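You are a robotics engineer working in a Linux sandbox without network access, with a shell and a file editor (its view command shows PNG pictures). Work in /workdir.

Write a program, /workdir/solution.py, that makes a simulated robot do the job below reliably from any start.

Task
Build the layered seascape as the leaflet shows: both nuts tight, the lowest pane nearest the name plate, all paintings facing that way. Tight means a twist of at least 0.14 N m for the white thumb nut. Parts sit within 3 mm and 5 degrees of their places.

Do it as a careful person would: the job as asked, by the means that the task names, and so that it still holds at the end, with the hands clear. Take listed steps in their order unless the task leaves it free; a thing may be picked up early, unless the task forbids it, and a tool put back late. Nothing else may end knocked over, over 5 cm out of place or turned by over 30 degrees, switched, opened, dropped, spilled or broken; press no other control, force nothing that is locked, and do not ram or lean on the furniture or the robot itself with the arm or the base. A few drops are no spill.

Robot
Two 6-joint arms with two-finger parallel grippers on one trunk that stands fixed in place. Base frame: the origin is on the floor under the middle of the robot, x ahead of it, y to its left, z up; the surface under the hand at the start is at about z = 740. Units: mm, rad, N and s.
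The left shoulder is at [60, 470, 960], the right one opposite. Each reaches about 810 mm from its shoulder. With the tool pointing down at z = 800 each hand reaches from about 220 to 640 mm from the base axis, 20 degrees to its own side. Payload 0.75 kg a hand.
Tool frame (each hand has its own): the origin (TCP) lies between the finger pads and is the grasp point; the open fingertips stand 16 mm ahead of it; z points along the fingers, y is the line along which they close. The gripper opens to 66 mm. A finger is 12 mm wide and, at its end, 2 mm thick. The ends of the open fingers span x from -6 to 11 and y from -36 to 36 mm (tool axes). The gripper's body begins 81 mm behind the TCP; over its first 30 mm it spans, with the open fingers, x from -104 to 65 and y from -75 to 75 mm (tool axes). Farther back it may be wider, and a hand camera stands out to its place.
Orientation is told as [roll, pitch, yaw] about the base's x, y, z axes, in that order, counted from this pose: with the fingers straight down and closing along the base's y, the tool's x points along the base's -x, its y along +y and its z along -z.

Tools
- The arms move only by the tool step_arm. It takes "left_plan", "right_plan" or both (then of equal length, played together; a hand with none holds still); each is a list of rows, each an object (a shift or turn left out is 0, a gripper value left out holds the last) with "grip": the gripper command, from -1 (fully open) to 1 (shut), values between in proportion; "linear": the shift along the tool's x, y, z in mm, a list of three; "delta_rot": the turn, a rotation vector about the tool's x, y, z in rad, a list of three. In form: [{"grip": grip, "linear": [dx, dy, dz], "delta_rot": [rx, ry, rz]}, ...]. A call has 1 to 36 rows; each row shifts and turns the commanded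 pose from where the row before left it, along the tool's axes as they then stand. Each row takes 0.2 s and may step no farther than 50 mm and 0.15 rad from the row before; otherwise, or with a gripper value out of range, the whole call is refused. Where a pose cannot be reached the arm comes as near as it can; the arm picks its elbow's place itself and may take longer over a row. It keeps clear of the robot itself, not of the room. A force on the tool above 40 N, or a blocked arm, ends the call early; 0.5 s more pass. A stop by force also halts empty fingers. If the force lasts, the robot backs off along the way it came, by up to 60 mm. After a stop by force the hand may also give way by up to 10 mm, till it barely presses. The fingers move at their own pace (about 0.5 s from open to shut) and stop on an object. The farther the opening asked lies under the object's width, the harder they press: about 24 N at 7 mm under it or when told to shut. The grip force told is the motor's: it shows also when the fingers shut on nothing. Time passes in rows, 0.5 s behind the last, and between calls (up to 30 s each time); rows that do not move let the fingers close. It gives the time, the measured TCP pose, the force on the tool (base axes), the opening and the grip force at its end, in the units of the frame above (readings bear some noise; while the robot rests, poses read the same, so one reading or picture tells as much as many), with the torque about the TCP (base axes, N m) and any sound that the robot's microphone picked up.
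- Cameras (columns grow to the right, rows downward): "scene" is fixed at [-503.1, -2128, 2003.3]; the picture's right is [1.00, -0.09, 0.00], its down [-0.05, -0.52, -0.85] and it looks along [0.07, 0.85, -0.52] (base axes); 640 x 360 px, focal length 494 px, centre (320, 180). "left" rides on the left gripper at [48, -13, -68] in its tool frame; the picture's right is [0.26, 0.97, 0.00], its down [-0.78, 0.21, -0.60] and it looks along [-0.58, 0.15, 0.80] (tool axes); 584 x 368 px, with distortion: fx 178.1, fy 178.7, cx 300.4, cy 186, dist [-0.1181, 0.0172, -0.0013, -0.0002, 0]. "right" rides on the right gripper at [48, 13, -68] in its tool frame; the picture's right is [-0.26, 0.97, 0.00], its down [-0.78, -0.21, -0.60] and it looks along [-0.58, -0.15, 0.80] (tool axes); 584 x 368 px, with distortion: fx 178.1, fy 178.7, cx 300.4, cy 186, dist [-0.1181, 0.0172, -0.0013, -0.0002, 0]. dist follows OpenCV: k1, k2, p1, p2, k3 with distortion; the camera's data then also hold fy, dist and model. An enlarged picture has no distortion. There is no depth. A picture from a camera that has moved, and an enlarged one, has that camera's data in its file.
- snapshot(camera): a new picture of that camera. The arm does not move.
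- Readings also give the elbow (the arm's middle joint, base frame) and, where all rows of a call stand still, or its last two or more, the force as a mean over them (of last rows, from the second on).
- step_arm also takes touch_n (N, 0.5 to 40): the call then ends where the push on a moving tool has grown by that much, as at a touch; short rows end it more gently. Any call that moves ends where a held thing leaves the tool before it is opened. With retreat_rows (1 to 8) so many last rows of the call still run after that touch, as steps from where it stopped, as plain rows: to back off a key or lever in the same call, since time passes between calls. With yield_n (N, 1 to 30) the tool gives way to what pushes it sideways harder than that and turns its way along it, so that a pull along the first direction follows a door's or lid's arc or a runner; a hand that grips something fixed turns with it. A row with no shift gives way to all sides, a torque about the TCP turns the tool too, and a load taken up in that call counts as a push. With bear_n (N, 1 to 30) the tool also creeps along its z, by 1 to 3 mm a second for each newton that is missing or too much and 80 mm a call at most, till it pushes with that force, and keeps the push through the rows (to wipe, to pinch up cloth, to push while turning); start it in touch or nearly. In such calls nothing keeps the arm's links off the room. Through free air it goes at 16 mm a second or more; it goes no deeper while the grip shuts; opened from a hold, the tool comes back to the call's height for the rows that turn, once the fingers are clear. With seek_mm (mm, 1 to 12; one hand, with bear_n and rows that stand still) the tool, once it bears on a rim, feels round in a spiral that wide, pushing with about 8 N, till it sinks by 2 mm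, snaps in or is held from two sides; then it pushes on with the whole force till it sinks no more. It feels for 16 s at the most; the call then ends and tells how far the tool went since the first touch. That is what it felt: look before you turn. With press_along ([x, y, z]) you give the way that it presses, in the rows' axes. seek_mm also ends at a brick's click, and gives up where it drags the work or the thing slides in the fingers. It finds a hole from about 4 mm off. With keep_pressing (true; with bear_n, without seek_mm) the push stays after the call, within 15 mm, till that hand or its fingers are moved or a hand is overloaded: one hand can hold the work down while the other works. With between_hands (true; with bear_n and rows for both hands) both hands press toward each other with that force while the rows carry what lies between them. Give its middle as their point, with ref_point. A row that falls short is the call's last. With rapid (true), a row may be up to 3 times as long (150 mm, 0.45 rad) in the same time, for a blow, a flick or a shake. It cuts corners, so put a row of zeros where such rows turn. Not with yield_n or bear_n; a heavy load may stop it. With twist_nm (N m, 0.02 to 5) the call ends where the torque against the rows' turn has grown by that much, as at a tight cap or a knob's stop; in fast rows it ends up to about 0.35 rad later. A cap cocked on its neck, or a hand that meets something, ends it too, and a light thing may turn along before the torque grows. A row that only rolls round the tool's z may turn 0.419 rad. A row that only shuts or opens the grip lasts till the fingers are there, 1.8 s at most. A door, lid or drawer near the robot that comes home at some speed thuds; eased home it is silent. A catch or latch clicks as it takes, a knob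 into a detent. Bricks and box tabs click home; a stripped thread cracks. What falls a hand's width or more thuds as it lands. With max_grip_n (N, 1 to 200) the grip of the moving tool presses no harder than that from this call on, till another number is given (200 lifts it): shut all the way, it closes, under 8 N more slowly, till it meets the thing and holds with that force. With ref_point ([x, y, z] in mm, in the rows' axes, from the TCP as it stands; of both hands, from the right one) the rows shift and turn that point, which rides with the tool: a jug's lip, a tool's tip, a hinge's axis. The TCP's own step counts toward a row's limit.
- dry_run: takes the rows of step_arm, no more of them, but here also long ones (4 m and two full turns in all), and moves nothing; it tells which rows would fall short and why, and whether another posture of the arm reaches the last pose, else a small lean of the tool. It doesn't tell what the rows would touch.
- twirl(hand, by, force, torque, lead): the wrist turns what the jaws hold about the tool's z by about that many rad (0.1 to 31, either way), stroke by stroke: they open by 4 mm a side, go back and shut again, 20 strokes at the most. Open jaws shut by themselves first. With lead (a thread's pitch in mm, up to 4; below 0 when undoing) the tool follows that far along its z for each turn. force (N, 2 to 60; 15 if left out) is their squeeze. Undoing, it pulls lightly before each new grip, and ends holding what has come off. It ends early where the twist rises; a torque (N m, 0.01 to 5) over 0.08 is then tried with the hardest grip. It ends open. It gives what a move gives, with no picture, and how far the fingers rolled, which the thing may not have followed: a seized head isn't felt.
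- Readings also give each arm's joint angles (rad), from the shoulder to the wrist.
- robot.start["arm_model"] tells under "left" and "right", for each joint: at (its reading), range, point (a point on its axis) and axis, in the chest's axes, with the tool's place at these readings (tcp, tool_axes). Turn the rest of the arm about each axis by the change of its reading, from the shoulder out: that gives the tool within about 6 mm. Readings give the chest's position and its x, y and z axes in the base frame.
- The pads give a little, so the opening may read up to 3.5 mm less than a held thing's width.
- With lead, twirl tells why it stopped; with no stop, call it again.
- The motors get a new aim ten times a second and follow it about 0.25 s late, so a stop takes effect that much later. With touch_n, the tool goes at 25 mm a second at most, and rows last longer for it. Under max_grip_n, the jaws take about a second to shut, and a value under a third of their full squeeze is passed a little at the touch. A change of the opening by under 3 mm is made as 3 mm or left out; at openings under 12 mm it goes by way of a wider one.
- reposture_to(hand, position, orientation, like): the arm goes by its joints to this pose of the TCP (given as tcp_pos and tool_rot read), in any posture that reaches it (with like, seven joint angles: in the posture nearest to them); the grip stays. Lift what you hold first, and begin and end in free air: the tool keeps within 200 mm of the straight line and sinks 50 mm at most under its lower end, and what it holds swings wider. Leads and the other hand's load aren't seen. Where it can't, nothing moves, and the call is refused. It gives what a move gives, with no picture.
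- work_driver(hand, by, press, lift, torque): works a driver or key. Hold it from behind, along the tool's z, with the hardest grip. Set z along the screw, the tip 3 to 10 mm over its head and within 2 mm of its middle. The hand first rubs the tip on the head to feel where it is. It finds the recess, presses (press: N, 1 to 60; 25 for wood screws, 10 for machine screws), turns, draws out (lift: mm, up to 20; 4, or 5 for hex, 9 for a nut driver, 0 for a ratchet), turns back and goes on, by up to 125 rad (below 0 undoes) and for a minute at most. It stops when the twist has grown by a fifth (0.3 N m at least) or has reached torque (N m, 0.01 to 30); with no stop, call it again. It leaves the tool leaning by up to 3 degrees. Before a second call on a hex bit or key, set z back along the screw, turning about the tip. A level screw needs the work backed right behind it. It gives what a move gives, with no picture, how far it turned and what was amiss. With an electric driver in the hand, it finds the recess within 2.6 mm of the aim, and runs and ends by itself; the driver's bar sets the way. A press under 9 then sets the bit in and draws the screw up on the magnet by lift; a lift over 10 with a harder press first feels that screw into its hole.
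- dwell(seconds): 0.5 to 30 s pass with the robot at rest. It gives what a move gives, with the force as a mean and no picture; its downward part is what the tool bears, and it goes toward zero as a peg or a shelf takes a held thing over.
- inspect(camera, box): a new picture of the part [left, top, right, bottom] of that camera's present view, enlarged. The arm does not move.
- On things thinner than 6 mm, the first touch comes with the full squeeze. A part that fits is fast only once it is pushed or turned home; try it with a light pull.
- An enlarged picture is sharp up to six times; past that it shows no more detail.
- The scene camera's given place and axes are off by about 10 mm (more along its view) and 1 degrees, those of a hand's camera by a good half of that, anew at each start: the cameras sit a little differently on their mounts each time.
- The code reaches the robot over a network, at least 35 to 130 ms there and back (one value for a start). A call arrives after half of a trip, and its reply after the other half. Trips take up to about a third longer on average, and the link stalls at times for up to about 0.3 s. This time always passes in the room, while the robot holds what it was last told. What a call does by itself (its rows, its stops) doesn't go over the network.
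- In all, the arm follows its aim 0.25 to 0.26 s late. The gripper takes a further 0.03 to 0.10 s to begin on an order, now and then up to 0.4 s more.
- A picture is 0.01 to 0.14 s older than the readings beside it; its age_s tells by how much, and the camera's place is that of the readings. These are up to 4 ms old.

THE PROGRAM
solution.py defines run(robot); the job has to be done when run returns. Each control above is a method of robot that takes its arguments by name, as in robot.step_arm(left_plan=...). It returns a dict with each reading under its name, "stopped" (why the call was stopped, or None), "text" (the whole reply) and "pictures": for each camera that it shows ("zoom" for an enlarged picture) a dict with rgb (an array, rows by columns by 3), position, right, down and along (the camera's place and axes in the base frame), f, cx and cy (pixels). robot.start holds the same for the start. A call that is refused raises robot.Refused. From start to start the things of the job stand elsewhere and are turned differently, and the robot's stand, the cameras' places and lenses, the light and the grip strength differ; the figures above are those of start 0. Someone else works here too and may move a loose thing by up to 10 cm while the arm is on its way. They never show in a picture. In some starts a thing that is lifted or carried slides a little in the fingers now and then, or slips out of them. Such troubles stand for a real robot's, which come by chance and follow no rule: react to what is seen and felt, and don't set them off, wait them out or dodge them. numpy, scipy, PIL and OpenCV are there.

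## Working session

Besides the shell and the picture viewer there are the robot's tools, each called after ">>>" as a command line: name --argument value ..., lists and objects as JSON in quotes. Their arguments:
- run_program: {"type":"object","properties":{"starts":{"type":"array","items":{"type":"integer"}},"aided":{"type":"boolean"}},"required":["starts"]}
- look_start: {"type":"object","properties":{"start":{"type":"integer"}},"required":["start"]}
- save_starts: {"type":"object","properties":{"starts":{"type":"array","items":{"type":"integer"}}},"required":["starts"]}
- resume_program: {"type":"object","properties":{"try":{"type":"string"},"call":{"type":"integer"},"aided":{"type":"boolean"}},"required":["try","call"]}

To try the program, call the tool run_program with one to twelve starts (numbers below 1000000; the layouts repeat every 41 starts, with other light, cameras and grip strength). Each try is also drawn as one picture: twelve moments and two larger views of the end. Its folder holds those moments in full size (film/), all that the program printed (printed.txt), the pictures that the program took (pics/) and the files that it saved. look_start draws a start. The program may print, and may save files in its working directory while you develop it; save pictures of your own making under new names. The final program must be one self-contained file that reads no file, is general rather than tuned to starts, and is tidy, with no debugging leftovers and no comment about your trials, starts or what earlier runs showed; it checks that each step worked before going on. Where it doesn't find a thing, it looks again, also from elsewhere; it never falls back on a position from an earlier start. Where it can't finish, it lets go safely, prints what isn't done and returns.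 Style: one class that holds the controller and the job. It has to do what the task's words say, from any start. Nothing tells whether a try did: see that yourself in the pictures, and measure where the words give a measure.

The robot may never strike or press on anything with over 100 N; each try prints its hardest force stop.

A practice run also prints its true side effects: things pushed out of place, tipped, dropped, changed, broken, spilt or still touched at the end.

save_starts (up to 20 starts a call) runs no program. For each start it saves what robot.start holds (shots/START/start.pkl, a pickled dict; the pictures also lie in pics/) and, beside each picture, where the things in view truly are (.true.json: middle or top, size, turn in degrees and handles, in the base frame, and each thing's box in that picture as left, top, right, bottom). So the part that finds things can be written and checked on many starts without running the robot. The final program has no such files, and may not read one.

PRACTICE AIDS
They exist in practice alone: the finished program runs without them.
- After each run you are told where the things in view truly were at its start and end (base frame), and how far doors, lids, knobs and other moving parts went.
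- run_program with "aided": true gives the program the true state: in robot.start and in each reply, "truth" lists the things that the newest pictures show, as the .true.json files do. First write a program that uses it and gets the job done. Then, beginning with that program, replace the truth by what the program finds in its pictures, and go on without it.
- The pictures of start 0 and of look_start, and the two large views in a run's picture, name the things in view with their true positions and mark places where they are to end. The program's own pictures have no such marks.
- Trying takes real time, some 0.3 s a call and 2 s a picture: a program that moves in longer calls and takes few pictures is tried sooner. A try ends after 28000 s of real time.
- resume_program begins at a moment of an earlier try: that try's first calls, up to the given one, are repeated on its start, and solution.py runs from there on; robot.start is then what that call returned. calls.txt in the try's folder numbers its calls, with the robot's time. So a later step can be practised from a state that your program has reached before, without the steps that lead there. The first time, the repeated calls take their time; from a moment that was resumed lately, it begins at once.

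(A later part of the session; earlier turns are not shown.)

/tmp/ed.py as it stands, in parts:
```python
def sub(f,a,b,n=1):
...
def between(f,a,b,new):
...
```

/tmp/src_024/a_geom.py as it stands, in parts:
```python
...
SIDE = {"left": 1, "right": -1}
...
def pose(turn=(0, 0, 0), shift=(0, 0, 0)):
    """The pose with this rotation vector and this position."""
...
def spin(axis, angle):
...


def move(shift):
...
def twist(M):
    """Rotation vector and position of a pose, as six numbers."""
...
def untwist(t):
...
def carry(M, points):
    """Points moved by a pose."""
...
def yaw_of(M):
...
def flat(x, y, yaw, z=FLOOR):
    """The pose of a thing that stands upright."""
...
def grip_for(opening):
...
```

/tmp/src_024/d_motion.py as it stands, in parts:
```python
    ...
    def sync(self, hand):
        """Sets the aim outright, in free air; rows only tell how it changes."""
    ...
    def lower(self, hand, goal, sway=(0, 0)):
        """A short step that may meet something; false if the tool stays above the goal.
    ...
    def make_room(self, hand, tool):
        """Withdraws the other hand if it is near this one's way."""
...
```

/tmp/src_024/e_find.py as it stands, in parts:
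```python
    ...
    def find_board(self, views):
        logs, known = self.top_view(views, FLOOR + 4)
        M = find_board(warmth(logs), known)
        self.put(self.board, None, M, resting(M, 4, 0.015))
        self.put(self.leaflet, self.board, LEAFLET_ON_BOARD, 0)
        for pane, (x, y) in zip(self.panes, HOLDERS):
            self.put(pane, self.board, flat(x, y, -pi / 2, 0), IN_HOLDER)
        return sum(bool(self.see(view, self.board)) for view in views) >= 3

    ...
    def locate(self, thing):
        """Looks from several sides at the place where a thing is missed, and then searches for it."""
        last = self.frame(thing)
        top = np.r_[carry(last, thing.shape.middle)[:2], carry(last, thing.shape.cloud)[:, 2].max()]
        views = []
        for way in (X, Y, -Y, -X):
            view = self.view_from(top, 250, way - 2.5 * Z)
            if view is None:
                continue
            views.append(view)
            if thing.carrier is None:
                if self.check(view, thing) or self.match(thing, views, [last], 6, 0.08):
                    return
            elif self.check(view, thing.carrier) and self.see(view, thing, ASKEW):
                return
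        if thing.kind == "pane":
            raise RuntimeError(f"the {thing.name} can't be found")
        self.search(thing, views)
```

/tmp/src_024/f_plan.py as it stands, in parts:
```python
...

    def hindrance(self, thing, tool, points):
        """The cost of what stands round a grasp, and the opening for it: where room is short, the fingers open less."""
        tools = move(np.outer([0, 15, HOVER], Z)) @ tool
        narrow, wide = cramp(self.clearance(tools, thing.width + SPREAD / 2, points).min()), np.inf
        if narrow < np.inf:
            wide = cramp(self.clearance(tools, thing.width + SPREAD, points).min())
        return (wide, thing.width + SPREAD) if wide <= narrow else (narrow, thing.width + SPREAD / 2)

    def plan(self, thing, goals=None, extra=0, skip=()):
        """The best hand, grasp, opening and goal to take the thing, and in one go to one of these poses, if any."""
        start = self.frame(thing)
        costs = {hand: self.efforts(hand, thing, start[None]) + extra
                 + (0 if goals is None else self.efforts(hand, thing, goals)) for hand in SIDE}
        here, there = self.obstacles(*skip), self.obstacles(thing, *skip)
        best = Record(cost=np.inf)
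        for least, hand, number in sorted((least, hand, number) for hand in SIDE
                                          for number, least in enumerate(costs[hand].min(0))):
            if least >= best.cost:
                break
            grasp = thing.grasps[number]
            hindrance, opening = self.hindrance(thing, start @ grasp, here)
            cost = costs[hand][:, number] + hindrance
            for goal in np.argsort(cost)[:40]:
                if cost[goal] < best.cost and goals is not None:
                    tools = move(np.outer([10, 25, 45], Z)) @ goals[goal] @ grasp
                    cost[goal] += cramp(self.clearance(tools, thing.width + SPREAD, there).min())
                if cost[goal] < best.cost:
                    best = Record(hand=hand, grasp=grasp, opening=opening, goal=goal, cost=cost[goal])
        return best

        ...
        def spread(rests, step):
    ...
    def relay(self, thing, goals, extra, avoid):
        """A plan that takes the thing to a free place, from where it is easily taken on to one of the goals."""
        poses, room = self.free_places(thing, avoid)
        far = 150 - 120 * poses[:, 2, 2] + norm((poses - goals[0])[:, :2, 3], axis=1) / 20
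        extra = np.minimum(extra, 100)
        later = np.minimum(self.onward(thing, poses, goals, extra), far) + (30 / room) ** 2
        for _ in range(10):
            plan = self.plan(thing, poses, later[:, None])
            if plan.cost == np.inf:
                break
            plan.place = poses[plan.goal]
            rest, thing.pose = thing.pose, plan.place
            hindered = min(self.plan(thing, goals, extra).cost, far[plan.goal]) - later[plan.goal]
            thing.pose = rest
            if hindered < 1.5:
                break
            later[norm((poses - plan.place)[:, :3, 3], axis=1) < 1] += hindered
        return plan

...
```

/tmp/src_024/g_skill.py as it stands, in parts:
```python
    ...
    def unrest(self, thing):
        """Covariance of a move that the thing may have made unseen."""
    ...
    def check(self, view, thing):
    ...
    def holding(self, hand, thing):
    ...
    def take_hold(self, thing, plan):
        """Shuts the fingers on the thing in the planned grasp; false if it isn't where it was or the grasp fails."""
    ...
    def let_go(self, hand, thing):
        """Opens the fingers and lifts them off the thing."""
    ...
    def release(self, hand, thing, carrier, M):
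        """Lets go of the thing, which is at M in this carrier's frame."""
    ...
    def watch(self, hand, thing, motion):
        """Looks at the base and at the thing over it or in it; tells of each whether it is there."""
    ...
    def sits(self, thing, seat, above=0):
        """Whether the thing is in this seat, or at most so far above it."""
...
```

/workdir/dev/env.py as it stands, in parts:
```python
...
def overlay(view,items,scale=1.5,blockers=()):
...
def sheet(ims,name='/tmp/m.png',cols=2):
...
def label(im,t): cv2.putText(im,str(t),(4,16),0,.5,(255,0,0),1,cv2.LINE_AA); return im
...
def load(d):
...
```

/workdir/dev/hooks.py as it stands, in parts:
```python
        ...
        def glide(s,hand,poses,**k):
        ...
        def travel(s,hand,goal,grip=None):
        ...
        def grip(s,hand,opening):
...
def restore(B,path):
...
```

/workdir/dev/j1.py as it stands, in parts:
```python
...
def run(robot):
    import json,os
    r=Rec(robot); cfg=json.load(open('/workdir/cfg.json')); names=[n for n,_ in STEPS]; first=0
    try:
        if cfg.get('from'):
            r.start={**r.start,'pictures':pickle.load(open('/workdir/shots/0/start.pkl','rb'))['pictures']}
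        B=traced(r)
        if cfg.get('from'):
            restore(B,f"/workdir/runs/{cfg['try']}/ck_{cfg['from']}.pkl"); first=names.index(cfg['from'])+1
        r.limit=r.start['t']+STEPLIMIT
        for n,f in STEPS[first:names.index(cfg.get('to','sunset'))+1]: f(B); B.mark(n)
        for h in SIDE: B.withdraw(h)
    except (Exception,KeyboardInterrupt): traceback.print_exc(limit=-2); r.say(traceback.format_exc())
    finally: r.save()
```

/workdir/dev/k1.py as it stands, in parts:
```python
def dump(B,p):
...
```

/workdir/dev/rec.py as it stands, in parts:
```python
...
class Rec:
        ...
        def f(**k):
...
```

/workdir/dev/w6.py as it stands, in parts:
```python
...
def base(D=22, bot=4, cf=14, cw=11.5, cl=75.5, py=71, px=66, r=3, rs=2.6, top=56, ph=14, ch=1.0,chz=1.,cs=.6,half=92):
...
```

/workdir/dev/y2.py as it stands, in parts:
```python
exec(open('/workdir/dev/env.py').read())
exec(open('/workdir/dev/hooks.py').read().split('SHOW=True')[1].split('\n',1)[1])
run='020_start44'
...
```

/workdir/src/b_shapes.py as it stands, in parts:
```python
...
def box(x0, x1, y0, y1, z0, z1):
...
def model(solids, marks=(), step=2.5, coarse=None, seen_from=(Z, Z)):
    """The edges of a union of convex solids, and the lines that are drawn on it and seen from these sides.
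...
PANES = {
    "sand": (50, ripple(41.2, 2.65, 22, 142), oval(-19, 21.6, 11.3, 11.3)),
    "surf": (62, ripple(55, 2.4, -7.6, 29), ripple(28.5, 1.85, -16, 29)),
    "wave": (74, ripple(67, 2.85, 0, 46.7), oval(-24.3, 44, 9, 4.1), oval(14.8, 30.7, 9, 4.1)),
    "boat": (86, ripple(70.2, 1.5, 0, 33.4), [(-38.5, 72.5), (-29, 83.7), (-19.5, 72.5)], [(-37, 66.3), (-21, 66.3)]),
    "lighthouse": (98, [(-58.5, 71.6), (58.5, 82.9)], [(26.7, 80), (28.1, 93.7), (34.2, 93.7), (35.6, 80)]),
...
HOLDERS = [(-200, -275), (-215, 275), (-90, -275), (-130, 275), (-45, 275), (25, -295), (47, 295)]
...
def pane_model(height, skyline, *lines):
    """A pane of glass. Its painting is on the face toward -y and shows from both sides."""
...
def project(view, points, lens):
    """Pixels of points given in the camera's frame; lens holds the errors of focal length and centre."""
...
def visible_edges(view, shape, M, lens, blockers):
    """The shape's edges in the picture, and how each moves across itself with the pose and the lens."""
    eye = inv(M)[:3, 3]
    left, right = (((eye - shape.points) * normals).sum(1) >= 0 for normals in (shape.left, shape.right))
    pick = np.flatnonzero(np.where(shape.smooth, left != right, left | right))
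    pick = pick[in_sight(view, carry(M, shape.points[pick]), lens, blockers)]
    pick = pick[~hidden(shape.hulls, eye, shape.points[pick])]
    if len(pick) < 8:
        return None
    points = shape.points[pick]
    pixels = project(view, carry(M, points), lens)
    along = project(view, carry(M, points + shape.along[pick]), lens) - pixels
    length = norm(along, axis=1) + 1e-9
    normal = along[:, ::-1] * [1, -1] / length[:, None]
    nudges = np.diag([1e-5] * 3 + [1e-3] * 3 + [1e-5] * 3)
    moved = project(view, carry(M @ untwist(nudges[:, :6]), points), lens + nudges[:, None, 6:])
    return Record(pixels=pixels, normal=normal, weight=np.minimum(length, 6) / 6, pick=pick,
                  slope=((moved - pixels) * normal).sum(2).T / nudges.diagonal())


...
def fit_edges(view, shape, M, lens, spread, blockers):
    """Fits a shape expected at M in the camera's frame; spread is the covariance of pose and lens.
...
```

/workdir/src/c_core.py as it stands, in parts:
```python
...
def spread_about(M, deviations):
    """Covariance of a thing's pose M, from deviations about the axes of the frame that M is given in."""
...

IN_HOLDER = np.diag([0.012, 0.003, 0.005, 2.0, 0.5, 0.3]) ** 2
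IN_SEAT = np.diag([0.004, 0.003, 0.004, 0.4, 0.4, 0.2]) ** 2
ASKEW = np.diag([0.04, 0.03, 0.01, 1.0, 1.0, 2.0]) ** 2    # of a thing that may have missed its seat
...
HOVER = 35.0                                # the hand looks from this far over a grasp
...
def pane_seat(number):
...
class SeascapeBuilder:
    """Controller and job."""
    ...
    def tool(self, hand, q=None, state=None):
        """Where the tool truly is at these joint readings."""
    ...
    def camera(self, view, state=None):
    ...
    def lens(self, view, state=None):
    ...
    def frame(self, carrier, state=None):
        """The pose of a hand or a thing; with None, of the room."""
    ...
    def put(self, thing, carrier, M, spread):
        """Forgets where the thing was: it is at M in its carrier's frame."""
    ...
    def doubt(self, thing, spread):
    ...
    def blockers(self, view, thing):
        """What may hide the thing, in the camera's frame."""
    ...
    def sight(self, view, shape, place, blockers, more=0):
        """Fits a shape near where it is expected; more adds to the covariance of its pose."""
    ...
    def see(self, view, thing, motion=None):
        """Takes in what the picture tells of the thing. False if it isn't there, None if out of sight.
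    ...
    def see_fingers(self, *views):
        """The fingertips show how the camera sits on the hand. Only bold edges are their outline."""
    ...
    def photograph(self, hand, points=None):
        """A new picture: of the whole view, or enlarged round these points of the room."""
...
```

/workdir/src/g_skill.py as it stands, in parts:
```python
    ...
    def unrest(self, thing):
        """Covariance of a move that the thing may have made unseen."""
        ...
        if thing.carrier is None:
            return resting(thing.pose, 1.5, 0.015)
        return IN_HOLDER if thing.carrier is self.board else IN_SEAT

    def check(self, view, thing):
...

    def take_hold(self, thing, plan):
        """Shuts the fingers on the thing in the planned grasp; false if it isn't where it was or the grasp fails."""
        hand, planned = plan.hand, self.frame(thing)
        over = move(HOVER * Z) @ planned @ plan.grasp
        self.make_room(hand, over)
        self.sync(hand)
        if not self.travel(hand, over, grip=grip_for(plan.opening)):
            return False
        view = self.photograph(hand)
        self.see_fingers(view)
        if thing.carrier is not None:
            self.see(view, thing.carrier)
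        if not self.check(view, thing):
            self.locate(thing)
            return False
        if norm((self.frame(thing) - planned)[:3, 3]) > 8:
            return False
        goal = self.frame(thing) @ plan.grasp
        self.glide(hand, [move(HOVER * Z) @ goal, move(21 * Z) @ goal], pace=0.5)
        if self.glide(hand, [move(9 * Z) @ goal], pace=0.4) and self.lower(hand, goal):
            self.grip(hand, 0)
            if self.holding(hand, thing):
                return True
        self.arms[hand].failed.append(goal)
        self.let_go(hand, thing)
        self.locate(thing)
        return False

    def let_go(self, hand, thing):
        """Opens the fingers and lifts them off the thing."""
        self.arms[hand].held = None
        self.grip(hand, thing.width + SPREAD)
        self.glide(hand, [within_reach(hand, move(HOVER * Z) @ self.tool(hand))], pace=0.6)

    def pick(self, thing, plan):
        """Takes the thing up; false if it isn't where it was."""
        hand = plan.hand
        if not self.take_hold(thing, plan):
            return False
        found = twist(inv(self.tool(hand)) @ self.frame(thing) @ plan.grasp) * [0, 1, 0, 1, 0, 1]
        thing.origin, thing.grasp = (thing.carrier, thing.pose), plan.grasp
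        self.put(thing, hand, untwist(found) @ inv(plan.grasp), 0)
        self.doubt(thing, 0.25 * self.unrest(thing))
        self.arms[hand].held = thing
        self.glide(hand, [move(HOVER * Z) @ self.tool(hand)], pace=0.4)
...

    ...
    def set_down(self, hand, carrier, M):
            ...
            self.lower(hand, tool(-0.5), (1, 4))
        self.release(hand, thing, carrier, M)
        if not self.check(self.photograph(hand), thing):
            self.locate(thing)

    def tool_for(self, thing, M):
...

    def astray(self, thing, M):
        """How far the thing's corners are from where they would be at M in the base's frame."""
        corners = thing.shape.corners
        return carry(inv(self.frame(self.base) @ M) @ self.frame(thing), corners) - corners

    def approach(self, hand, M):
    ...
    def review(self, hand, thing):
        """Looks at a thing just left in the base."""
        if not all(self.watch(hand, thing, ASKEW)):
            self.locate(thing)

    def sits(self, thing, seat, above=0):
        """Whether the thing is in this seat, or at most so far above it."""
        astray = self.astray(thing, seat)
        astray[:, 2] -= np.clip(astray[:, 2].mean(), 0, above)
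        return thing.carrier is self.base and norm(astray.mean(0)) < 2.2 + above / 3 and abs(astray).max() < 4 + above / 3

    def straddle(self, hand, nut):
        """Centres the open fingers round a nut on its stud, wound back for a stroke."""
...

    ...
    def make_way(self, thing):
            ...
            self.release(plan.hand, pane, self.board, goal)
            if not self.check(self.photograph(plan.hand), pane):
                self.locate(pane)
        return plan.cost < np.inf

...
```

```bash
cd /workdir && cat > /tmp/cmp.py <<'E'
exec(open('/workdir/dev/env.py').read())
def variants(name):
    h,*p=PANES[name.split()[0]]; old=model([box(-60,60,-2.5,2.5,0,h)]); new=pane_model(h,*p); n=len(old.points)
    def keep(shape,m): return Record(**{**vars(shape),**{f:getattr(shape,f)[m] for f in('points','along','left','right','smooth')}})
    P=new.points; glass=np.arange(len(P))<n; sky=np.array(p[0]); top=np.interp(P[:,0],sky[:,0],sky[:,1])
    v2=keep(new,~glass|(P[:,1]>0)|(P[:,2]>top+1.2))
    v3=keep(new,~glass|(P[:,2]>top+1.2))
    return dict(old=old,all=new,nofront=v2,top=v3)
VAR={n:variants(n) for n in PANES}
def true_in_base(r):
    T={t['name']:t for t in r.truth}
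    if len(T)<2: return None
    b,p=T['seascape base'],T[r.name]; best=None
    for k in(0,1):
        B=flat(*b['centre'][:2],radians(b['yaw']+90)+k*pi,750)
        if np.cos(yaw_of(B)-yaw_of(r.cam@r.base))>0: return carry(inv(B),p['centre']),p.get('tilt',0)
if __name__=='__main__':
  rows=[]
  for run in sys.argv[1:]:
    for r in pickle.load(open(f'/tmp/cap_024_start{run}.pkl','rb')):
        r.view.image=r.view.image.astype(np.float32); t=true_in_base(r); h=PANES[r.name.split()[0]][0]
        if r.motion is None: continue
        kind=('own' if r.where==r.view.hand else 'watch' if r.where in SIDE else str(r.where))+('Z' if r.view.dist[0]==0 else '')
        for mult in(1,16):
          for vn,shape in VAR[r.name.split()[0]].items():
            sp=r.spread.copy(); sp[:6,:6]+=mult*r.motion; f=fit_edges(r.view,shape,r.M,r.lens,sp,r.blockers)
            if f is None: continue
            e=carry(inv(r.base)@f.pose,[0,0,h/2])-t[0] if t and r.where!='board' else np.full(3,np.nan)
            rows.append((run,r.n,r.name,kind,mult,vn,f.share,f.size,f.surprise,*e,t[1] if t else np.nan,degrees(twist(inv(r.base@pane_seat(0))@f.pose)[0])))
  pickle.dump(rows,open(f'/tmp/cmp_{sys.argv[1]}.pkl','wb'))
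E
export OMP_NUM_THREADS=1; python3 /tmp/cmp.py 123 133 128 & python3 /tmp/cmp.py 141 132 162; wait
cat > /tmp/cmp2.py <<'E'
import pickle,numpy as np
np.set_printoptions(suppress=True,linewidth=190,precision=2)
R=pickle.load(open('/tmp/cmp_123.pkl','rb'))+pickle.load(open('/tmp/cmp_141.pkl','rb'))
for kind in sorted({r[3] for r in R}):
  for mult in(1,16):
    for vn in('old','all','nofront','top'):
        A=np.array([r[6:] for r in R if r[3]==kind and r[4]==mult and r[5]==vn and not(r[0]=='162' and r[2]=='wave pane')],float)
        if not len(A): continue
        E=A[:,3:6]; ok=~np.isnan(E[:,0]); n=np.linalg.norm(E[ok],axis=1)
        print(f'{kind:7}{mult:3} {vn:8}n={len(A):3} share',np.percentile(A[:,0],[5,50]),'size',np.median(A[:,1]).round(),*(('err med',np.median(E[ok],0),'mad',np.median(abs(E[ok]-np.median(E[ok],0)),0),'p90',np.percentile(n,90).round(1),'>3:',(n>3).sum()) if ok.any() else ()))
E
python3 /tmp/cmp2.py
```

```text
base     1 old     n=  9 share [0.27 0.53] size 84.0 err med [-11.65  -0.25  -9.12] mad [4.67 1.36 1.14] p90 19.6 >3: 8
base     1 all     n=  9 share [0.29 0.54] size 105.0 err med [-11.25  -0.4   -8.84] mad [6.01 1.52 1.39] p90 20.2 >3: 8
base     1 nofront n=  9 share [0.29 0.54] size 105.0 err med [-11.25  -0.4   -8.84] mad [4.61 1.52 1.39] p90 19.1 >3: 8
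base     1 top     n=  9 share [0.23 0.6 ] size 86.0 err med [-11.26  -0.36  -8.86] mad [4.36 1.48 1.19] p90 18.9 >3: 7
base    16 old     n=  9 share [0.45 0.69] size 82.0 err med [-12.8    0.08  -9.14] mad [3.67 0.96 1.2 ] p90 22.1 >3: 7
base    16 all     n=  9 share [0.41 0.62] size 107.0 err med [-11.1   -0.17  -8.51] mad [5.5  1.11 1.46] p90 21.7 >3: 7
base    16 nofront n=  9 share [0.41 0.63] size 107.0 err med [-11.1   -0.17  -8.77] mad [4.01 0.94 1.59] p90 21.2 >3: 7
base    16 top     n=  9 share [0.37 0.68] size 87.0 err med [-10.72  -0.26  -8.76] mad [3.62 1.01 1.6 ] p90 21.2 >3: 8
baseZ    1 old     n= 34 share [0.58 0.76] size 94.0 err med [ 0.44  0.16 -0.23] mad [0.24 0.73 0.48] p90 2.4 >3: 3
baseZ    1 all     n= 34 share [0.66 0.76] size 152.0 err med [ 0.   -0.05 -0.2 ] mad [0.26 0.55 0.22] p90 1.3 >3: 0
baseZ    1 nofront n= 34 share [0.7  0.81] size 134.0 err med [-0.13 -0.14 -0.06] mad [0.3  0.52 0.22] p90 1.2 >3: 0
baseZ    1 top     n= 34 share [0.69 0.81] size 122.0 err med [-0.14 -0.12 -0.03] mad [0.25 0.39 0.23] p90 1.2 >3: 0
baseZ   16 old     n= 34 share [0.63 0.77] size 92.0 err med [ 1.31  0.22 -1.13] mad [0.59 0.85 0.81] p90 8.6 >3: 17
baseZ   16 all     n= 34 share [0.64 0.77] size 152.0 err med [-0.17 -0.1  -0.13] mad [0.33 0.57 0.29] p90 1.6 >3: 2
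baseZ   16 nofront n= 34 share [0.7  0.82] size 134.0 err med [-0.18 -0.05 -0.03] mad [0.39 0.59 0.27] p90 1.6 >3: 1
baseZ   16 top     n= 34 share [0.69 0.81] size 121.0 err med [-0.21 -0.04  0.02] mad [0.35 0.53 0.4 ] p90 1.7 >3: 1
board    1 old     n= 43 share [0.41 0.61] size 79.0
board    1 all     n= 43 share [0.39 0.58] size 140.0
board    1 nofront n= 43 share [0.38 0.58] size 131.0
board    1 top     n= 43 share [0.39 0.59] size 126.0
board   16 old     n= 43 share [0.45 0.64] size 76.0
board   16 all     n= 43 share [0.48 0.7 ] size 122.0
board   16 nofront n= 43 share [0.48 0.68] size 122.0
board   16 top     n= 43 share [0.48 0.69] size 113.0
own      1 old     n= 31 share [0.58 0.72] size 77.0 err med [-4.69 -0.98 33.33] mad [0.72 2.25 8.53] p90 41.4 >3: 30
own      1 all     n= 31 share [0.48 0.56] size 117.0 err med [-4.7  -0.85 33.51] mad [0.71 2.34 8.5 ] p90 41.5 >3: 30
own      1 nofront n= 31 share [0.48 0.56] size 117.0 err med [-4.7  -0.85 33.51] mad [0.71 2.34 8.5 ] p90 41.5 >3: 30
own      1 top     n= 31 share [0.49 0.53] size 97.0 err med [-4.72 -0.8  33.57] mad [0.9  2.47 8.57] p90 41.5 >3: 30
own     16 old     n= 31 share [0.64 0.74] size 77.0 err med [-4.7  -0.73 33.59] mad [0.57 2.57 8.24] p90 41.6 >3: 29
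own     16 all     n= 31 share [0.54 0.58] size 113.0 err med [-4.92  0.13 32.98] mad [1.62 3.99 9.13] p90 41.9 >3: 28
own     16 nofront n= 31 share [0.54 0.58] size 113.0 err med [-4.92  0.13 32.98] mad [1.62 3.99 9.13] p90 41.9 >3: 28
own     16 top     n= 31 share [0.52 0.59] size 91.0 err med [-3.5   0.22 33.06] mad [0.72 6.55 8.44] p90 42.3 >3: 28
watchZ   1 old     n=132 share [0.57 0.71] size 83.0 err med [-0.09 -0.08  0.31] mad [0.56 0.86 0.86] p90 36.7 >3: 34
watchZ   1 all     n=132 share [0.6  0.72] size 140.0 err med [-0.33 -0.15  0.34] mad [0.56 0.8  0.65] p90 36.1 >3: 29
watchZ   1 nofront n=132 share [0.68 0.8 ] size 110.0 err med [-0.4  -0.13  0.38] mad [0.58 0.78 0.63] p90 35.2 >3: 28
watchZ   1 top     n=132 share [0.68 0.81] size 93.0 err med [-0.42 -0.15  0.4 ] mad [0.56 0.75 0.64] p90 35.2 >3: 29
watchZ  16 old     n=132 share [0.59 0.74] size 85.0 err med [ 0.18 -0.02  0.38] mad [0.6  0.77 0.92] p90 35.5 >3: 41
watchZ  16 all     n=132 share [0.62 0.74] size 142.0 err med [-0.36  0.03  0.2 ] mad [0.63 0.82 0.53] p90 34.7 >3: 27
watchZ  16 nofront n=132 share [0.71 0.81] size 110.0 err med [-0.54 -0.04  0.25] mad [0.56 0.74 0.52] p90 35.7 >3: 27
watchZ  16 top     n=132 share [0.7  0.82] size 93.0 err med [-0.57 -0.05  0.34] mad [0.61 0.79 0.57] p90 34.7 >3: 27
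```

```bash
cd /workdir && cat > /tmp/cmp3.py <<'E'
exec(open('/tmp/cmp.py').read().split("if __name__")[0])
NEW=spread_about(move(-6*Z),[0.04,0.003,0.005,2.0,0.4,0.3]); ims=[]
for run in sys.argv[1:]:
    for r in pickle.load(open(f'/tmp/cap_024_start{run}.pkl','rb')):
        if r.where!='board' or r.motion is None: continue
        r.view.image=r.view.image.astype(np.float32); t=[t for t in r.truth if t['name']==r.name]; h=PANES[r.name.split()[0]][0]; line_=f'{run} {r.n} {r.name[:5]} tilt {t[0].get("tilt",0) if t else "?"} '
        for vn in('old','nofront','top'):
            shape=VAR[r.name.split()[0]][vn]; sp=r.spread.copy(); sp[:6,:6]+=NEW; f=fit_edges(r.view,shape,r.M,r.lens,sp,r.blockers)
            if f is None: continue
            d=twist(inv(r.M)@f.pose); line_+=f'| {f.share:.2f} lean {degrees(d[0]):5.1f} d {d[3]:5.1f}{d[4]:5.1f}{d[5]:5.1f} '
        print(line_)
        if run=='133': ims.append(label(overlay(r.view,[(shape,f.pose,f.lens,r.blockers)],2)[60:700,330:870].copy(),r.name))
sheet(ims[:8],cols=4)
E
python3 /tmp/cmp3.py 133 128 132 141
```

```text
133 297 sand  tilt 0 | 0.71 lean  -0.4 d   0.8 -0.1 -0.2 | 0.60 lean  -0.8 d   0.5 -0.5  0.1 | 0.57 lean  -0.9 d   0.4 -0.6  0.1 
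133 324 surf  tilt 0 | 0.76 lean  -4.9 d  -0.0 -0.1  0.1 | 0.64 lean  -5.0 d  -0.6 -0.2  0.1 | 0.63 lean  -5.0 d  -0.6 -0.3  0.1 
133 351 wave  tilt 0 | 0.69 lean  -0.3 d   0.1  0.0 -0.1 | 0.79 lean  -5.1 d   0.1 -1.3 -0.1 | 0.79 lean  -5.1 d   0.1 -1.3 -0.1 
133 378 boat  tilt 0 | 0.55 lean  -3.5 d   0.4  0.2 -0.0 | 0.50 lean   0.1 d   0.2  0.5  0.1 | 0.50 lean   0.0 d   0.3  0.4  0.1 
133 407 light tilt 0 | 0.45 lean  -3.2 d  -0.0  0.1  0.0 | 0.43 lean  -0.1 d   0.4  0.2  0.1 | 0.37 lean  -3.2 d  -0.8 -0.0 -0.0 
133 436 hill  tilt 0 | 0.63 lean  -0.6 d  -1.1  0.1 -0.2 | 0.56 lean  -0.5 d  -1.0  0.2 -0.2 | 0.59 lean  -0.6 d  -1.0  0.1 -0.2 
133 463 sunse tilt 5 | 0.73 lean  -4.6 d   0.7 -0.2  0.1 | 0.61 lean  -4.9 d   0.7 -0.9  0.1 | 0.61 lean  -4.9 d   0.7 -0.9  0.0 
133 470 sunse tilt 5 | 0.70 lean   0.3 d  -0.4 -1.0 -0.6 | 0.80 lean  -0.9 d  -0.6 -3.4 -0.5 | 0.80 lean  -0.9 d  -0.6 -3.4 -0.5 
128 116 hill  tilt 0 | 0.60 lean  -0.4 d  -0.0  0.1 -0.2 | 0.56 lean  -0.5 d   0.1 -0.1 -0.1 | 0.57 lean  -0.6 d   0.1 -0.3 -0.1 
128 124 hill  tilt 0 | 0.63 lean  -0.7 d  -1.6 -0.2  0.0 | 0.61 lean  -0.7 d  -1.6 -0.3  0.1 | 0.62 lean  -0.8 d  -1.6 -0.4  0.1 
128 303 sand  tilt 0 | 0.83 lean  -0.5 d   0.8  0.4 -0.1 | 0.64 lean  -0.2 d   0.8  0.7 -0.1 | 0.62 lean  -0.1 d   0.7  0.7 -0.1 
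128 330 surf  tilt 0 | 0.65 lean   0.3 d   1.2  0.1  0.1 | 0.70 lean   4.7 d   2.3  0.0 -0.1 | 0.70 lean   4.7 d   2.3  0.0 -0.1 
128 357 wave  tilt 0 | 0.75 lean  -0.3 d   0.5  0.3 -0.1 | 0.84 lean  -6.0 d   0.2 -2.2 -0.1 | 0.84 lean  -6.0 d   0.2 -2.2 -0.1 
128 384 boat  tilt 0 | 0.75 lean  -2.7 d   0.6 -1.8  0.0 | 0.73 lean  -0.4 d   0.2  0.2 -0.0 | 0.76 lean  -0.4 d   0.3  0.1 -0.0 
128 413 light tilt 0 | 0.65 lean  -0.9 d  -0.2 -0.2 -0.2 | 0.68 lean  -0.2 d  -0.2  0.5 -0.1 | 0.68 lean  -0.2 d  -0.3  0.5 -0.1 
128 440 hill  tilt 0 | 0.62 lean   0.1 d  -0.6 -0.0 -0.0 | 0.59 lean   0.0 d  -0.2 -0.2 -0.0 | 0.59 lean   0.0 d  -0.4 -0.2 -0.0 
128 467 sunse tilt 5 | 0.61 lean  -2.4 d   0.2 -1.3 -0.0 | 0.85 lean  -2.9 d  -0.2  2.6 -0.3 | 0.85 lean  -2.9 d  -0.2  2.6 -0.2 
132 322 sand  tilt 0 | 0.67 lean  -0.7 d   0.2 -0.1  0.2 | 0.56 lean  -1.0 d   0.2 -0.4  0.3 | 0.58 lean  -1.1 d   0.1 -0.6  0.3 
132 349 surf  tilt 0 | 0.50 lean  -0.4 d  -1.3  0.1 -0.1 | 0.48 lean  -5.1 d  -0.7 -0.2 -0.1 | 0.48 lean  -5.1 d  -0.7 -0.2 -0.1 
132 392 wave  tilt 0 | 0.73 lean  -1.6 d  -0.3 -1.3 -0.2 | 0.67 lean  -4.3 d  -0.2  0.2  0.0 | 0.67 lean  -4.3 d  -0.2  0.2  0.0 
132 419 boat  tilt 0 | 0.52 lean  -0.1 d  -0.1  0.5  0.1 | 0.46 lean  -0.1 d  -0.1  0.4  0.1 | 0.72 lean  -5.7 d  -0.1 -2.9  0.0 
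132 448 light tilt 0 | 0.55 lean  -0.1 d   0.4  0.2 -0.0 | 0.50 lean  -0.3 d   0.1 -0.1  0.0 | 0.55 lean  -0.7 d   0.5 -0.8  0.1 
132 476 hill  tilt 0 | 0.52 lean  -0.7 d   1.4  0.1 -0.0 | 0.51 lean  -0.5 d   2.6  0.3  0.0 | 0.50 lean  -0.7 d   2.6  0.0  0.0 
132 529 sunse tilt 5 | 0.54 lean  -4.3 d   0.9 -0.2  0.0 | 0.60 lean  -5.0 d   0.8 -1.8 -0.0 | 0.60 lean  -5.0 d   0.8 -1.8 -0.0 
132 531 sunse tilt 5 | 0.66 lean  -4.1 d   0.3 -0.4 -0.3 | 0.76 lean  -4.7 d   0.7 -1.5 -0.2 | 0.76 lean  -4.7 d   0.7 -1.5 -0.2 
132 534 sunse tilt 5 | 0.64 lean  -0.3 d  -1.4 -0.5  1.5 | 0.58 lean  -4.2 d  -0.2 -0.4 -0.5 | 0.57 lean  -4.2 d  -0.2 -0.4 -0.5 
141 340 sand  tilt 0 | 0.61 lean  -0.3 d   0.5 -0.0 -0.0 | 0.64 lean  -0.3 d   0.6 -0.1  0.1 | 0.64 lean  -0.3 d   0.6 -0.1  0.1 
141 368 surf  tilt 0 | 0.58 lean  -0.3 d  -0.4  0.2 -0.1 | 0.61 lean  -5.4 d   0.0 -0.4 -0.0 | 0.61 lean  -5.4 d   0.0 -0.5 -0.0 
141 395 wave  tilt 0 | 0.42 lean  -0.2 d   0.5  0.1  0.0 | 0.48 lean   3.3 d  -1.0 -0.1 -0.1 | 0.48 lean   3.3 d  -1.0 -0.1 -0.1 
141 397 wave  tilt 0 | 0.56 lean   0.2 d   0.7  0.3 -0.0 | 0.68 lean  -0.2 d   1.2 -0.1  0.0 | 0.68 lean  -0.2 d   1.2 -0.1  0.0 
141 400 wave  tilt 0 | 0.53 lean   3.8 d  -1.1  0.1  0.1 | 0.54 lean   3.6 d  -1.1 -0.2  0.1 | 0.54 lean   3.6 d  -1.1 -0.2  0.1 
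141 427 boat  tilt 0 | 0.65 lean  -0.5 d  -0.5  0.1 -0.0 | 0.85 lean  -4.7 d  -0.0 -1.3 -0.1 | 0.85 lean  -4.7 d  -0.0 -1.3 -0.1 
141 456 light tilt 0 | 0.64 lean  -0.2 d  -0.0  0.2 -0.1 | 0.61 lean  -0.4 d  -0.0 -0.1 -0.0 | 0.62 lean  -0.6 d   0.0 -0.5 -0.0 
```

View /tmp/m.png

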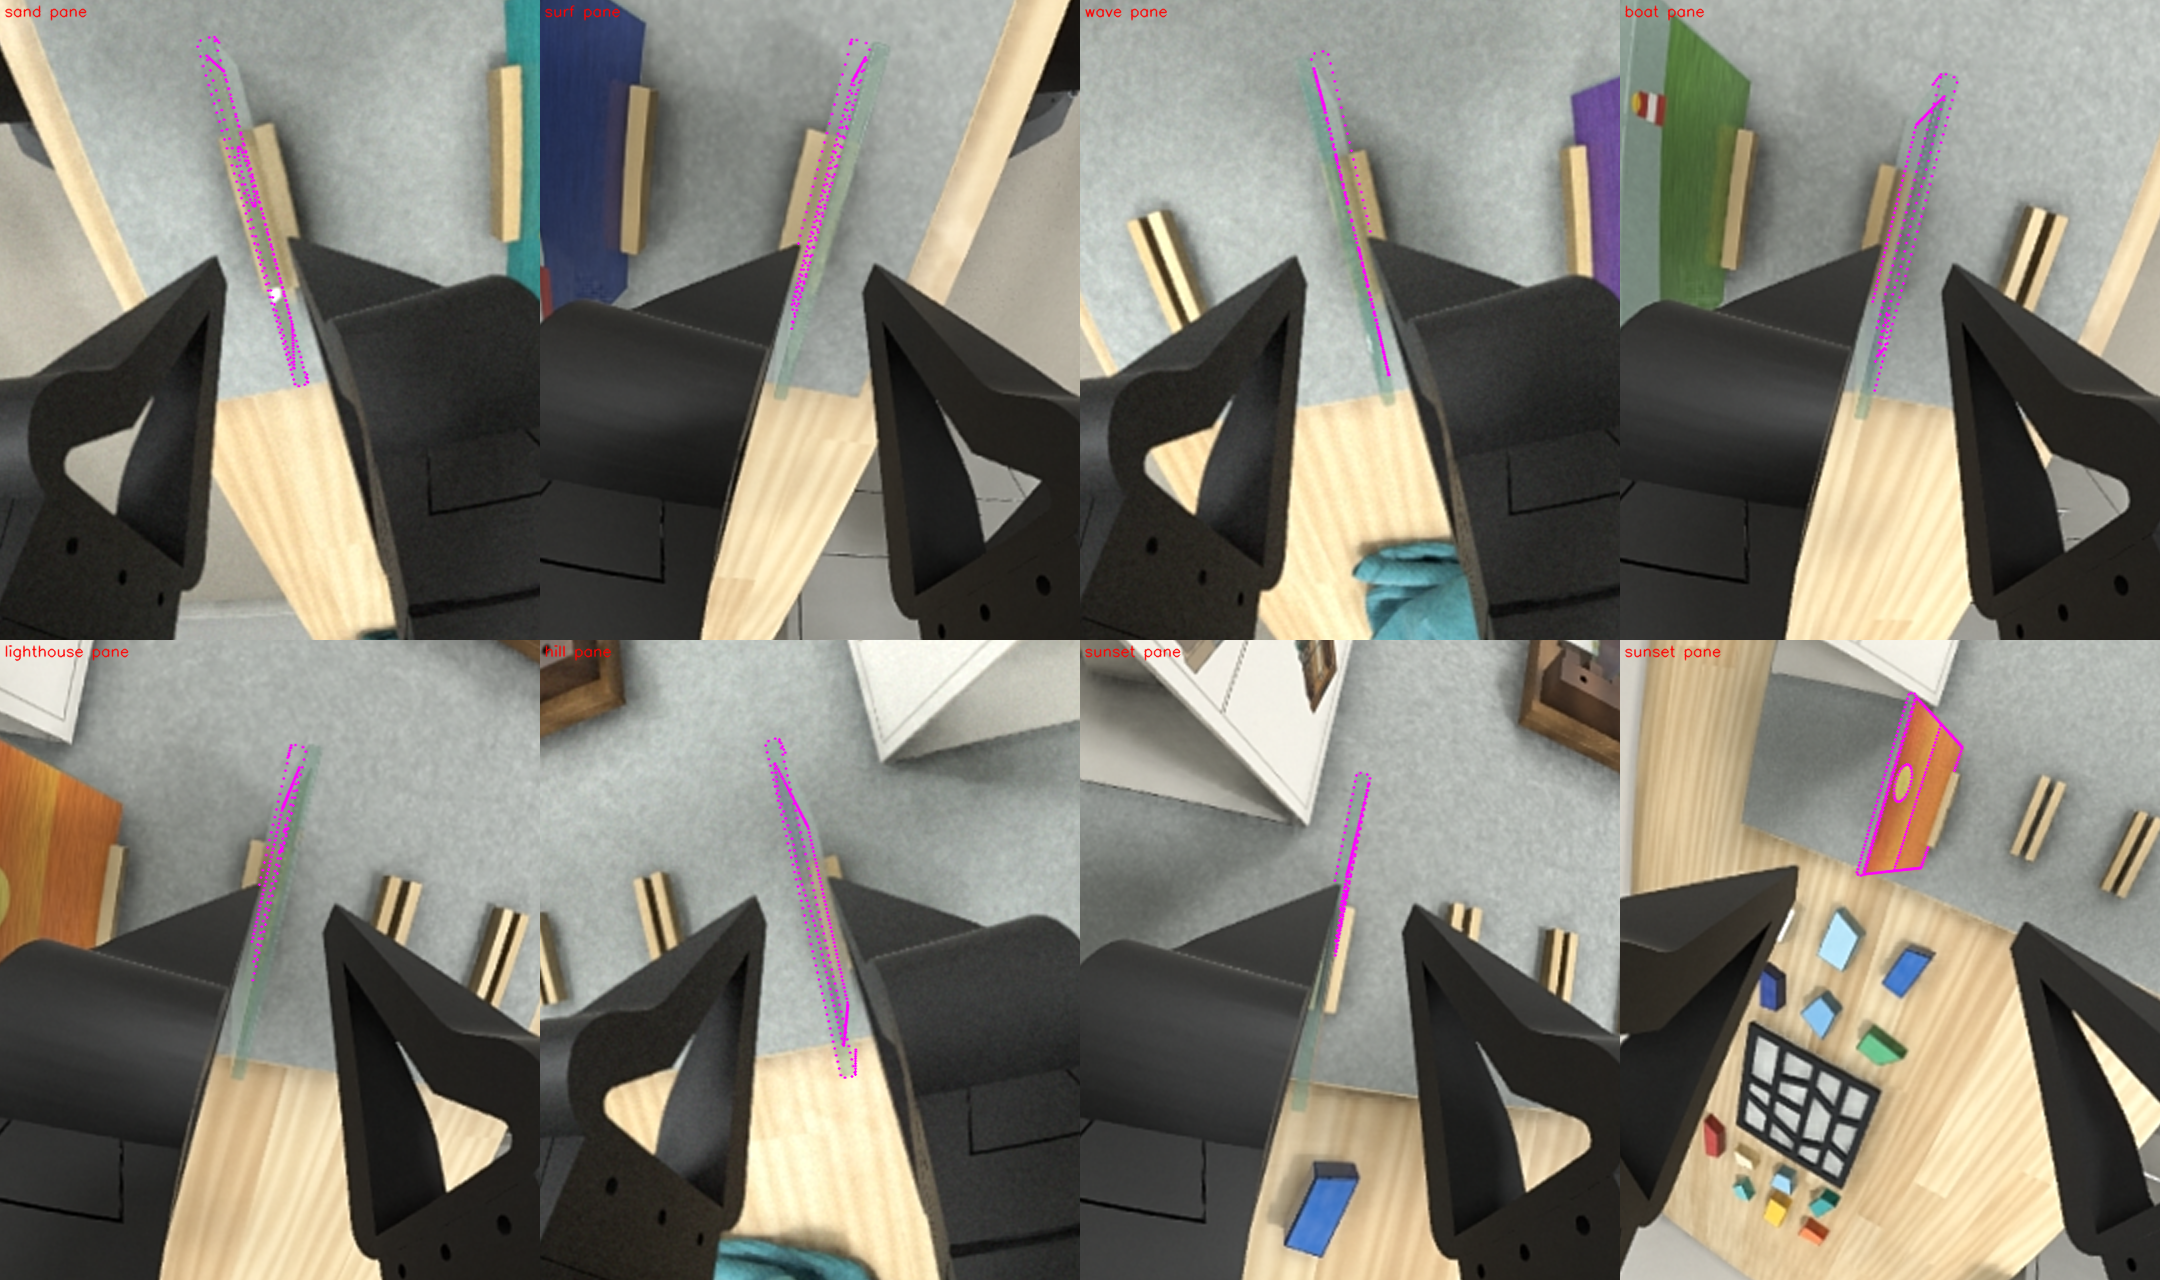

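```bash
cd /workdir && python3 - <<'E'
exec(open('/tmp/ed.py').read())
sub('src/b_shapes.py','''    left, right = (((eye - shape.points) * normals).sum(1) >= 0 for normals in (shape.left, shape.right))
''','''    rays, drawn = eye - shape.points, abs((shape.left * shape.right).sum(1)) > 0.9999
    left, right = ((rays * normals).sum(1) >= 0.22 * drawn * norm(rays, axis=1) for normals in (shape.left, shape.right))
''')
sub('src/b_shapes.py','''    """The shape's edges in the picture, and how each moves across itself with the pose and the lens."""
''','''    """The shape's edges in the picture, and how each moves across itself with the pose and the lens.

    Drawn lines don't count where their face is seen edge on.
    """
''')
sub('src/c_core.py','''IN_HOLDER = np.diag([0.012, 0.003, 0.005, 2.0, 0.5, 0.3]) ** 2
''','''IN_HOLDER = np.diag([0.003, 0.003, 0.005, 2.0, 0.5, 0.3]) ** 2
LEANING = spread_about(move(-6 * Z), [0.04, 0, 0, 0, 0, 0])             # of a pane in a slot
''')
sub('src/c_core.py','''self.put(pane''','''self.put(pane''') if False else None
sub('src/e_find.py','flat(x, y, -pi / 2, 0), IN_HOLDER)','flat(x, y, -pi / 2, 0), IN_HOLDER + LEANING)')
sub('src/g_skill.py','''        return IN_HOLDER if thing.carrier is self.board else IN_SEAT
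''','''        return (IN_HOLDER if thing.carrier is self.board else IN_SEAT) + LEANING * (thing.kind == "pane")
''')
sub('src/f_plan.py','''    def hindrance(self''','''    def stance(self, thing, about_top=False):
        """The thing's pose. A pane that leans in its slot counts as stood upright, about its foot or its top."""
        M = self.frame(thing)
        if thing.kind != "pane" or not isinstance(thing.carrier, Record):
            return M
        pivot = move(Z * (2 * thing.shape.middle[2] - 6 if about_top else 6))
        return M @ pivot @ spin(X, -np.arctan2(M[2, 1], M[2, 2])) @ inv(pivot)

    def hindrance(self''')
sub('src/f_plan.py','''        start = self.frame(thing)
        costs =''','''        start = self.stance(thing, about_top=True)
        costs =''')
between('src/g_skill.py','''    def take_hold(''','''    def let_go(''','''    def take_hold(self, thing, plan):
        """Shuts the fingers on the thing in the planned grasp; false if it isn't where it was or the grasp fails.

        A pane shows only edge on to the hand that takes it, so it is looked at beforehand.
        """
        hand, planned = plan.hand, self.frame(thing)
        if thing.kind == "pane":
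            self.locate(thing)
        over = move(HOVER * Z) @ self.stance(thing, about_top=True) @ plan.grasp
        if norm((self.frame(thing) - planned) @ np.r_[thing.shape.middle, 1]) > 12:
            return False
        self.make_room(hand, over)
        self.sync(hand)
        if not self.travel(hand, over, grip=grip_for(plan.opening)):
            return False
        view = self.photograph(hand)
        self.see_fingers(view)
        if thing.carrier is not None:
            self.see(view, thing.carrier)
        if thing.kind != "pane" and not self.check(view, thing):
            self.locate(thing)
            return False
        if norm((self.frame(thing) - planned)[:3, 3]) > 8:
            return False
        goal, upright = (self.stance(thing, about_top) @ plan.grasp for about_top in (True, False))
        self.glide(hand, [move(HOVER * Z) @ goal, move(21 * Z) @ goal], pace=0.5)
        if self.glide(hand, [move(9 * Z) @ goal], pace=0.4) and self.lower(hand, goal):
            if norm(upright - goal) > 1.5:
                self.lower(hand, upright)
            self.grip(hand, 0)
            if self.holding(hand, thing):
                return True
        self.arms[hand].failed.append(goal)
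        self.let_go(hand, thing)
        self.locate(thing)
        return False

''')
sub('src/g_skill.py','''        """Opens the fingers and lifts them off the thing."""
        self.arms[hand].held = None
''','''        """Opens the fingers and lifts them off the thing. A pane first comes to rest between them."""
        self.arms[hand].held = None
        if thing.kind == "pane" and self.holding(hand, thing):
            self.grip(hand, thing.width + 4)
''')
sub('src/g_skill.py','''        found = twist(inv(self.tool(hand)) @ self.frame(thing) @ plan.grasp) * [0, 1, 0, 1, 0, 1]
        thing.origin, thing.grasp = (thing.carrier, thing.pose), plan.grasp
        self.put(thing, hand, untwist(found) @ inv(plan.grasp), 0)
        self.doubt(thing, 0.25 * self.unrest(thing))
''','''        M = self.stance(thing)
        found = twist(inv(self.tool(hand)) @ M @ plan.grasp) * [0, 1, 0, 1, 0, 1]
        thing.origin, thing.grasp = (thing.carrier, inv(self.frame(thing.carrier)) @ M), plan.grasp
        self.put(thing, hand, untwist(found) @ inv(plan.grasp), 0)
        self.doubt(thing, 0.25 * self.unrest(thing))
''')
sub('src/g_skill.py','''        self.release(hand, thing, carrier, M)
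        if not self.check(self.photograph(hand), thing):
            self.locate(thing)
''','''        self.release(hand, thing, carrier, M)
        if thing.kind == "pane" or not self.check(self.photograph(hand), thing):
            self.locate(thing)
''')
sub('src/g_skill.py','''            if not self.check(self.photograph(plan.hand), pane):
                self.locate(pane)
''','''            self.locate(pane)
''')
sub('src/g_skill.py','''        if not all(self.watch(hand, thing, ASKEW)):
''','''        if not all(self.watch(hand, thing, self.unrest(thing) if thing.kind == "pane" else ASKEW)):
''')
sub('src/g_skill.py','''    def astray(self, thing, M):
        """How far the thing's corners are from where they would be at M in the base's frame."""
        corners = thing.shape.corners
        return carry(inv(self.frame(self.base) @ M) @ self.frame(thing), corners) - corners
''','''    def astray(self, thing, M, upright=False):
        """How far the thing's corners are, or once upright would be, from their places at M in the base's frame."""
        corners, here = thing.shape.corners, self.stance(thing) if upright else self.frame(thing)
        return carry(inv(self.frame(self.base) @ M) @ here, corners) - corners
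''')
sub('src/g_skill.py','''    def sits(self, thing, seat, above=0):
        """Whether the thing is in this seat, or at most so far above it."""
        astray = self.astray(thing, seat)
''','''    def sits(self, thing, seat, above=0, upright=False):
        """Whether the thing is in this seat, or at most so far above it."""
        astray = self.astray(thing, seat, upright)
''')
sub('src/g_skill.py','''    def straddle(self''','''    def straighten(self, pane, seat):
        """Stands a pane upright that leans in its notches."""
        plan = self.plan(pane)
        if plan.cost < np.inf and self.take_hold(pane, plan):
            self.release(plan.hand, pane, self.base, seat)
            self.locate(pane)

    def straddle(self''')
sub('src/g_skill.py','''        for _ in range(10):
            if any(self.sits(thing, seat, 6 * is_nut) for seat in seats):
                return
''','''        for attempt in range(10):
            if any(self.sits(thing, seat, 6 * is_nut) for seat in seats):
                return
            if thing.kind == "pane" and self.sits(thing, seats[0], upright=True):
                if attempt > 4:
                    return
                self.straighten(thing, seats[0])
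                continue
''')
sub('src/e_find.py','''self.see(view, thing, ASKEW):''','''self.see(view, thing, ASKEW + self.unrest(thing)):''')
E
cat > /tmp/dr.py <<'E'
exec(open('/workdir/dev/env.py').read()); exec(open('/workdir/dev/hooks.py').read())
def drops():
    for s in range(164,172):
        for d in pickle.load(open(f'/workdir/runs/025_start{s}/data.pkl','rb')):
            if d[0]=='drop':
                B=SeascapeBuilder(Record(start=pickle.load(open('/workdir/shots/0/start.pkl','rb')))); restore(B,f'/workdir/runs/025_start{s}/ck_drop_{d[1].split()[0]}.pkl')
                for v in d[4]: v.image=v.image.astype(np.float32)
                yield s,B,next(p for p in B.panes if p.name==d[1]),d[2],d[3],d[4]
if __name__=='__main__':
  ims=[]
  for s,B,p,last,T,V in drops():
    k=B.panes.index(p); B.put(p,B.board,flat(*HOLDERS[k],-pi/2,0),0); out=[]
    for v in V:
        for m in(1,16):
            f=B.sight(v,p.shape,lambda st:B.frame(p,st),B.blockers(v,p),m*(ASKEW+B.unrest(p))); out.append('-' if f is None else f'{f.share:.2f}/{f.size:.0f}/{f.surprise:.0f}')
    t=T[0] if T else {}; print(s,p.name,t.get('centre'),t.get('yaw'),t.get('tilt'),'holder',B.frame(p)[:2,3].round(),' '.join(out))
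    v=V[0]; c=project(v,carry(inv(B.camera(v)),[t['centre']]),B.lens(v))[0].astype(int) if T else (292,184); c=np.clip(c,[110,90],[474,278])
    ims.append(label(cv2.resize(v.image[c[1]-90:c[1]+90,c[0]-110:c[0]+110].astype(np.uint8),None,fx=1.8,fy=1.8,interpolation=cv2.INTER_CUBIC),f'{s} {p.name}'))
  sheet(ims,cols=5)
E
python3 /tmp/dr.py
```

```text
164 sand pane [424.0, -152.0, 775.0] -90.0 0 holder [ 402. -246.] 0.34/48/1 0.43/47/1 0.43/54/2 0.54/64/2 0.43/35/1 0.52/28/0 0.33/70/2 0.47/42/1
165 wave pane [558.0, -252.0, 759.0] -90.0 101 holder [ 519. -246.] 0.14/96/1 0.37/51/2 0.45/41/1 0.50/52/1 0.45/51/1 0.47/51/0 0.34/54/3 0.48/52/2
165 boat pane [512.0, 224.0, 775.0] -87.0 93 holder [463. 302.] 0.25/110/3 0.43/49/2 0.51/49/2 0.53/49/1 0.52/51/2 0.73/49/1 0.47/34/3 0.62/30/2
166 lighthouse pane [534.0, 311.0, 764.0] -90.0 90 holder [495. 317.] 0.23/108/3 0.34/100/2 0.22/70/2 0.24/71/1 0.23/69/2 0.28/69/1 0.38/88/2 0.34/58/2
166 hill pane [627.0, -255.0, 759.0] -90.0 97 holder [ 568. -252.] 0.32/105/3 0.45/64/2 0.51/72/2 0.52/69/1 0.48/71/2 0.49/71/1 0.45/75/3 0.47/73/1
167 sunset pane [664.0, 330.0, 752.0] -90.0 90 holder [589. 335.] 0.23/140/1 0.20/123/3 0.46/73/1 0.47/72/1 0.46/70/1 0.47/69/1 0.38/62/2 0.35/48/3
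169 wave pane [501.0, -184.0, 802.0] -89.0 17 holder [ 520. -262.] 0.14/90/2 0.34/50/1 0.39/48/0 0.36/83/1 0.43/36/1 0.44/35/0 0.29/48/1 0.56/29/1
169 boat pane [510.0, 289.0, 764.0] -89.0 90 holder [471. 288.] 0.25/121/1 0.60/78/1 0.62/73/3 0.66/74/1 0.54/70/2 0.56/73/2 0.21/121/3 0.46/62/1
170 lighthouse pane [510.0, 298.0, 799.0] -86.0 4 holder [516. 306.] 0.72/98/3 0.73/98/1 0.71/46/0 0.70/46/0 0.66/46/0 0.65/68/0 0.60/111/2 0.74/112/1
170 hill pane [605.0, -225.0, 805.0] -86.0 0 holder [ 626. -258.] 0.25/81/3 0.26/81/1 0.40/54/2 0.46/76/1 0.67/34/2 0.75/31/1 0.49/60/1 0.50/52/1
171 sunset pane [702.0, 326.0, 759.0] -89.0 96 holder [638. 324.] 0.24/140/1 0.30/70/2 0.58/42/2 0.63/42/1 0.49/50/1 0.52/51/1 0.48/51/1 0.40/70/1
```

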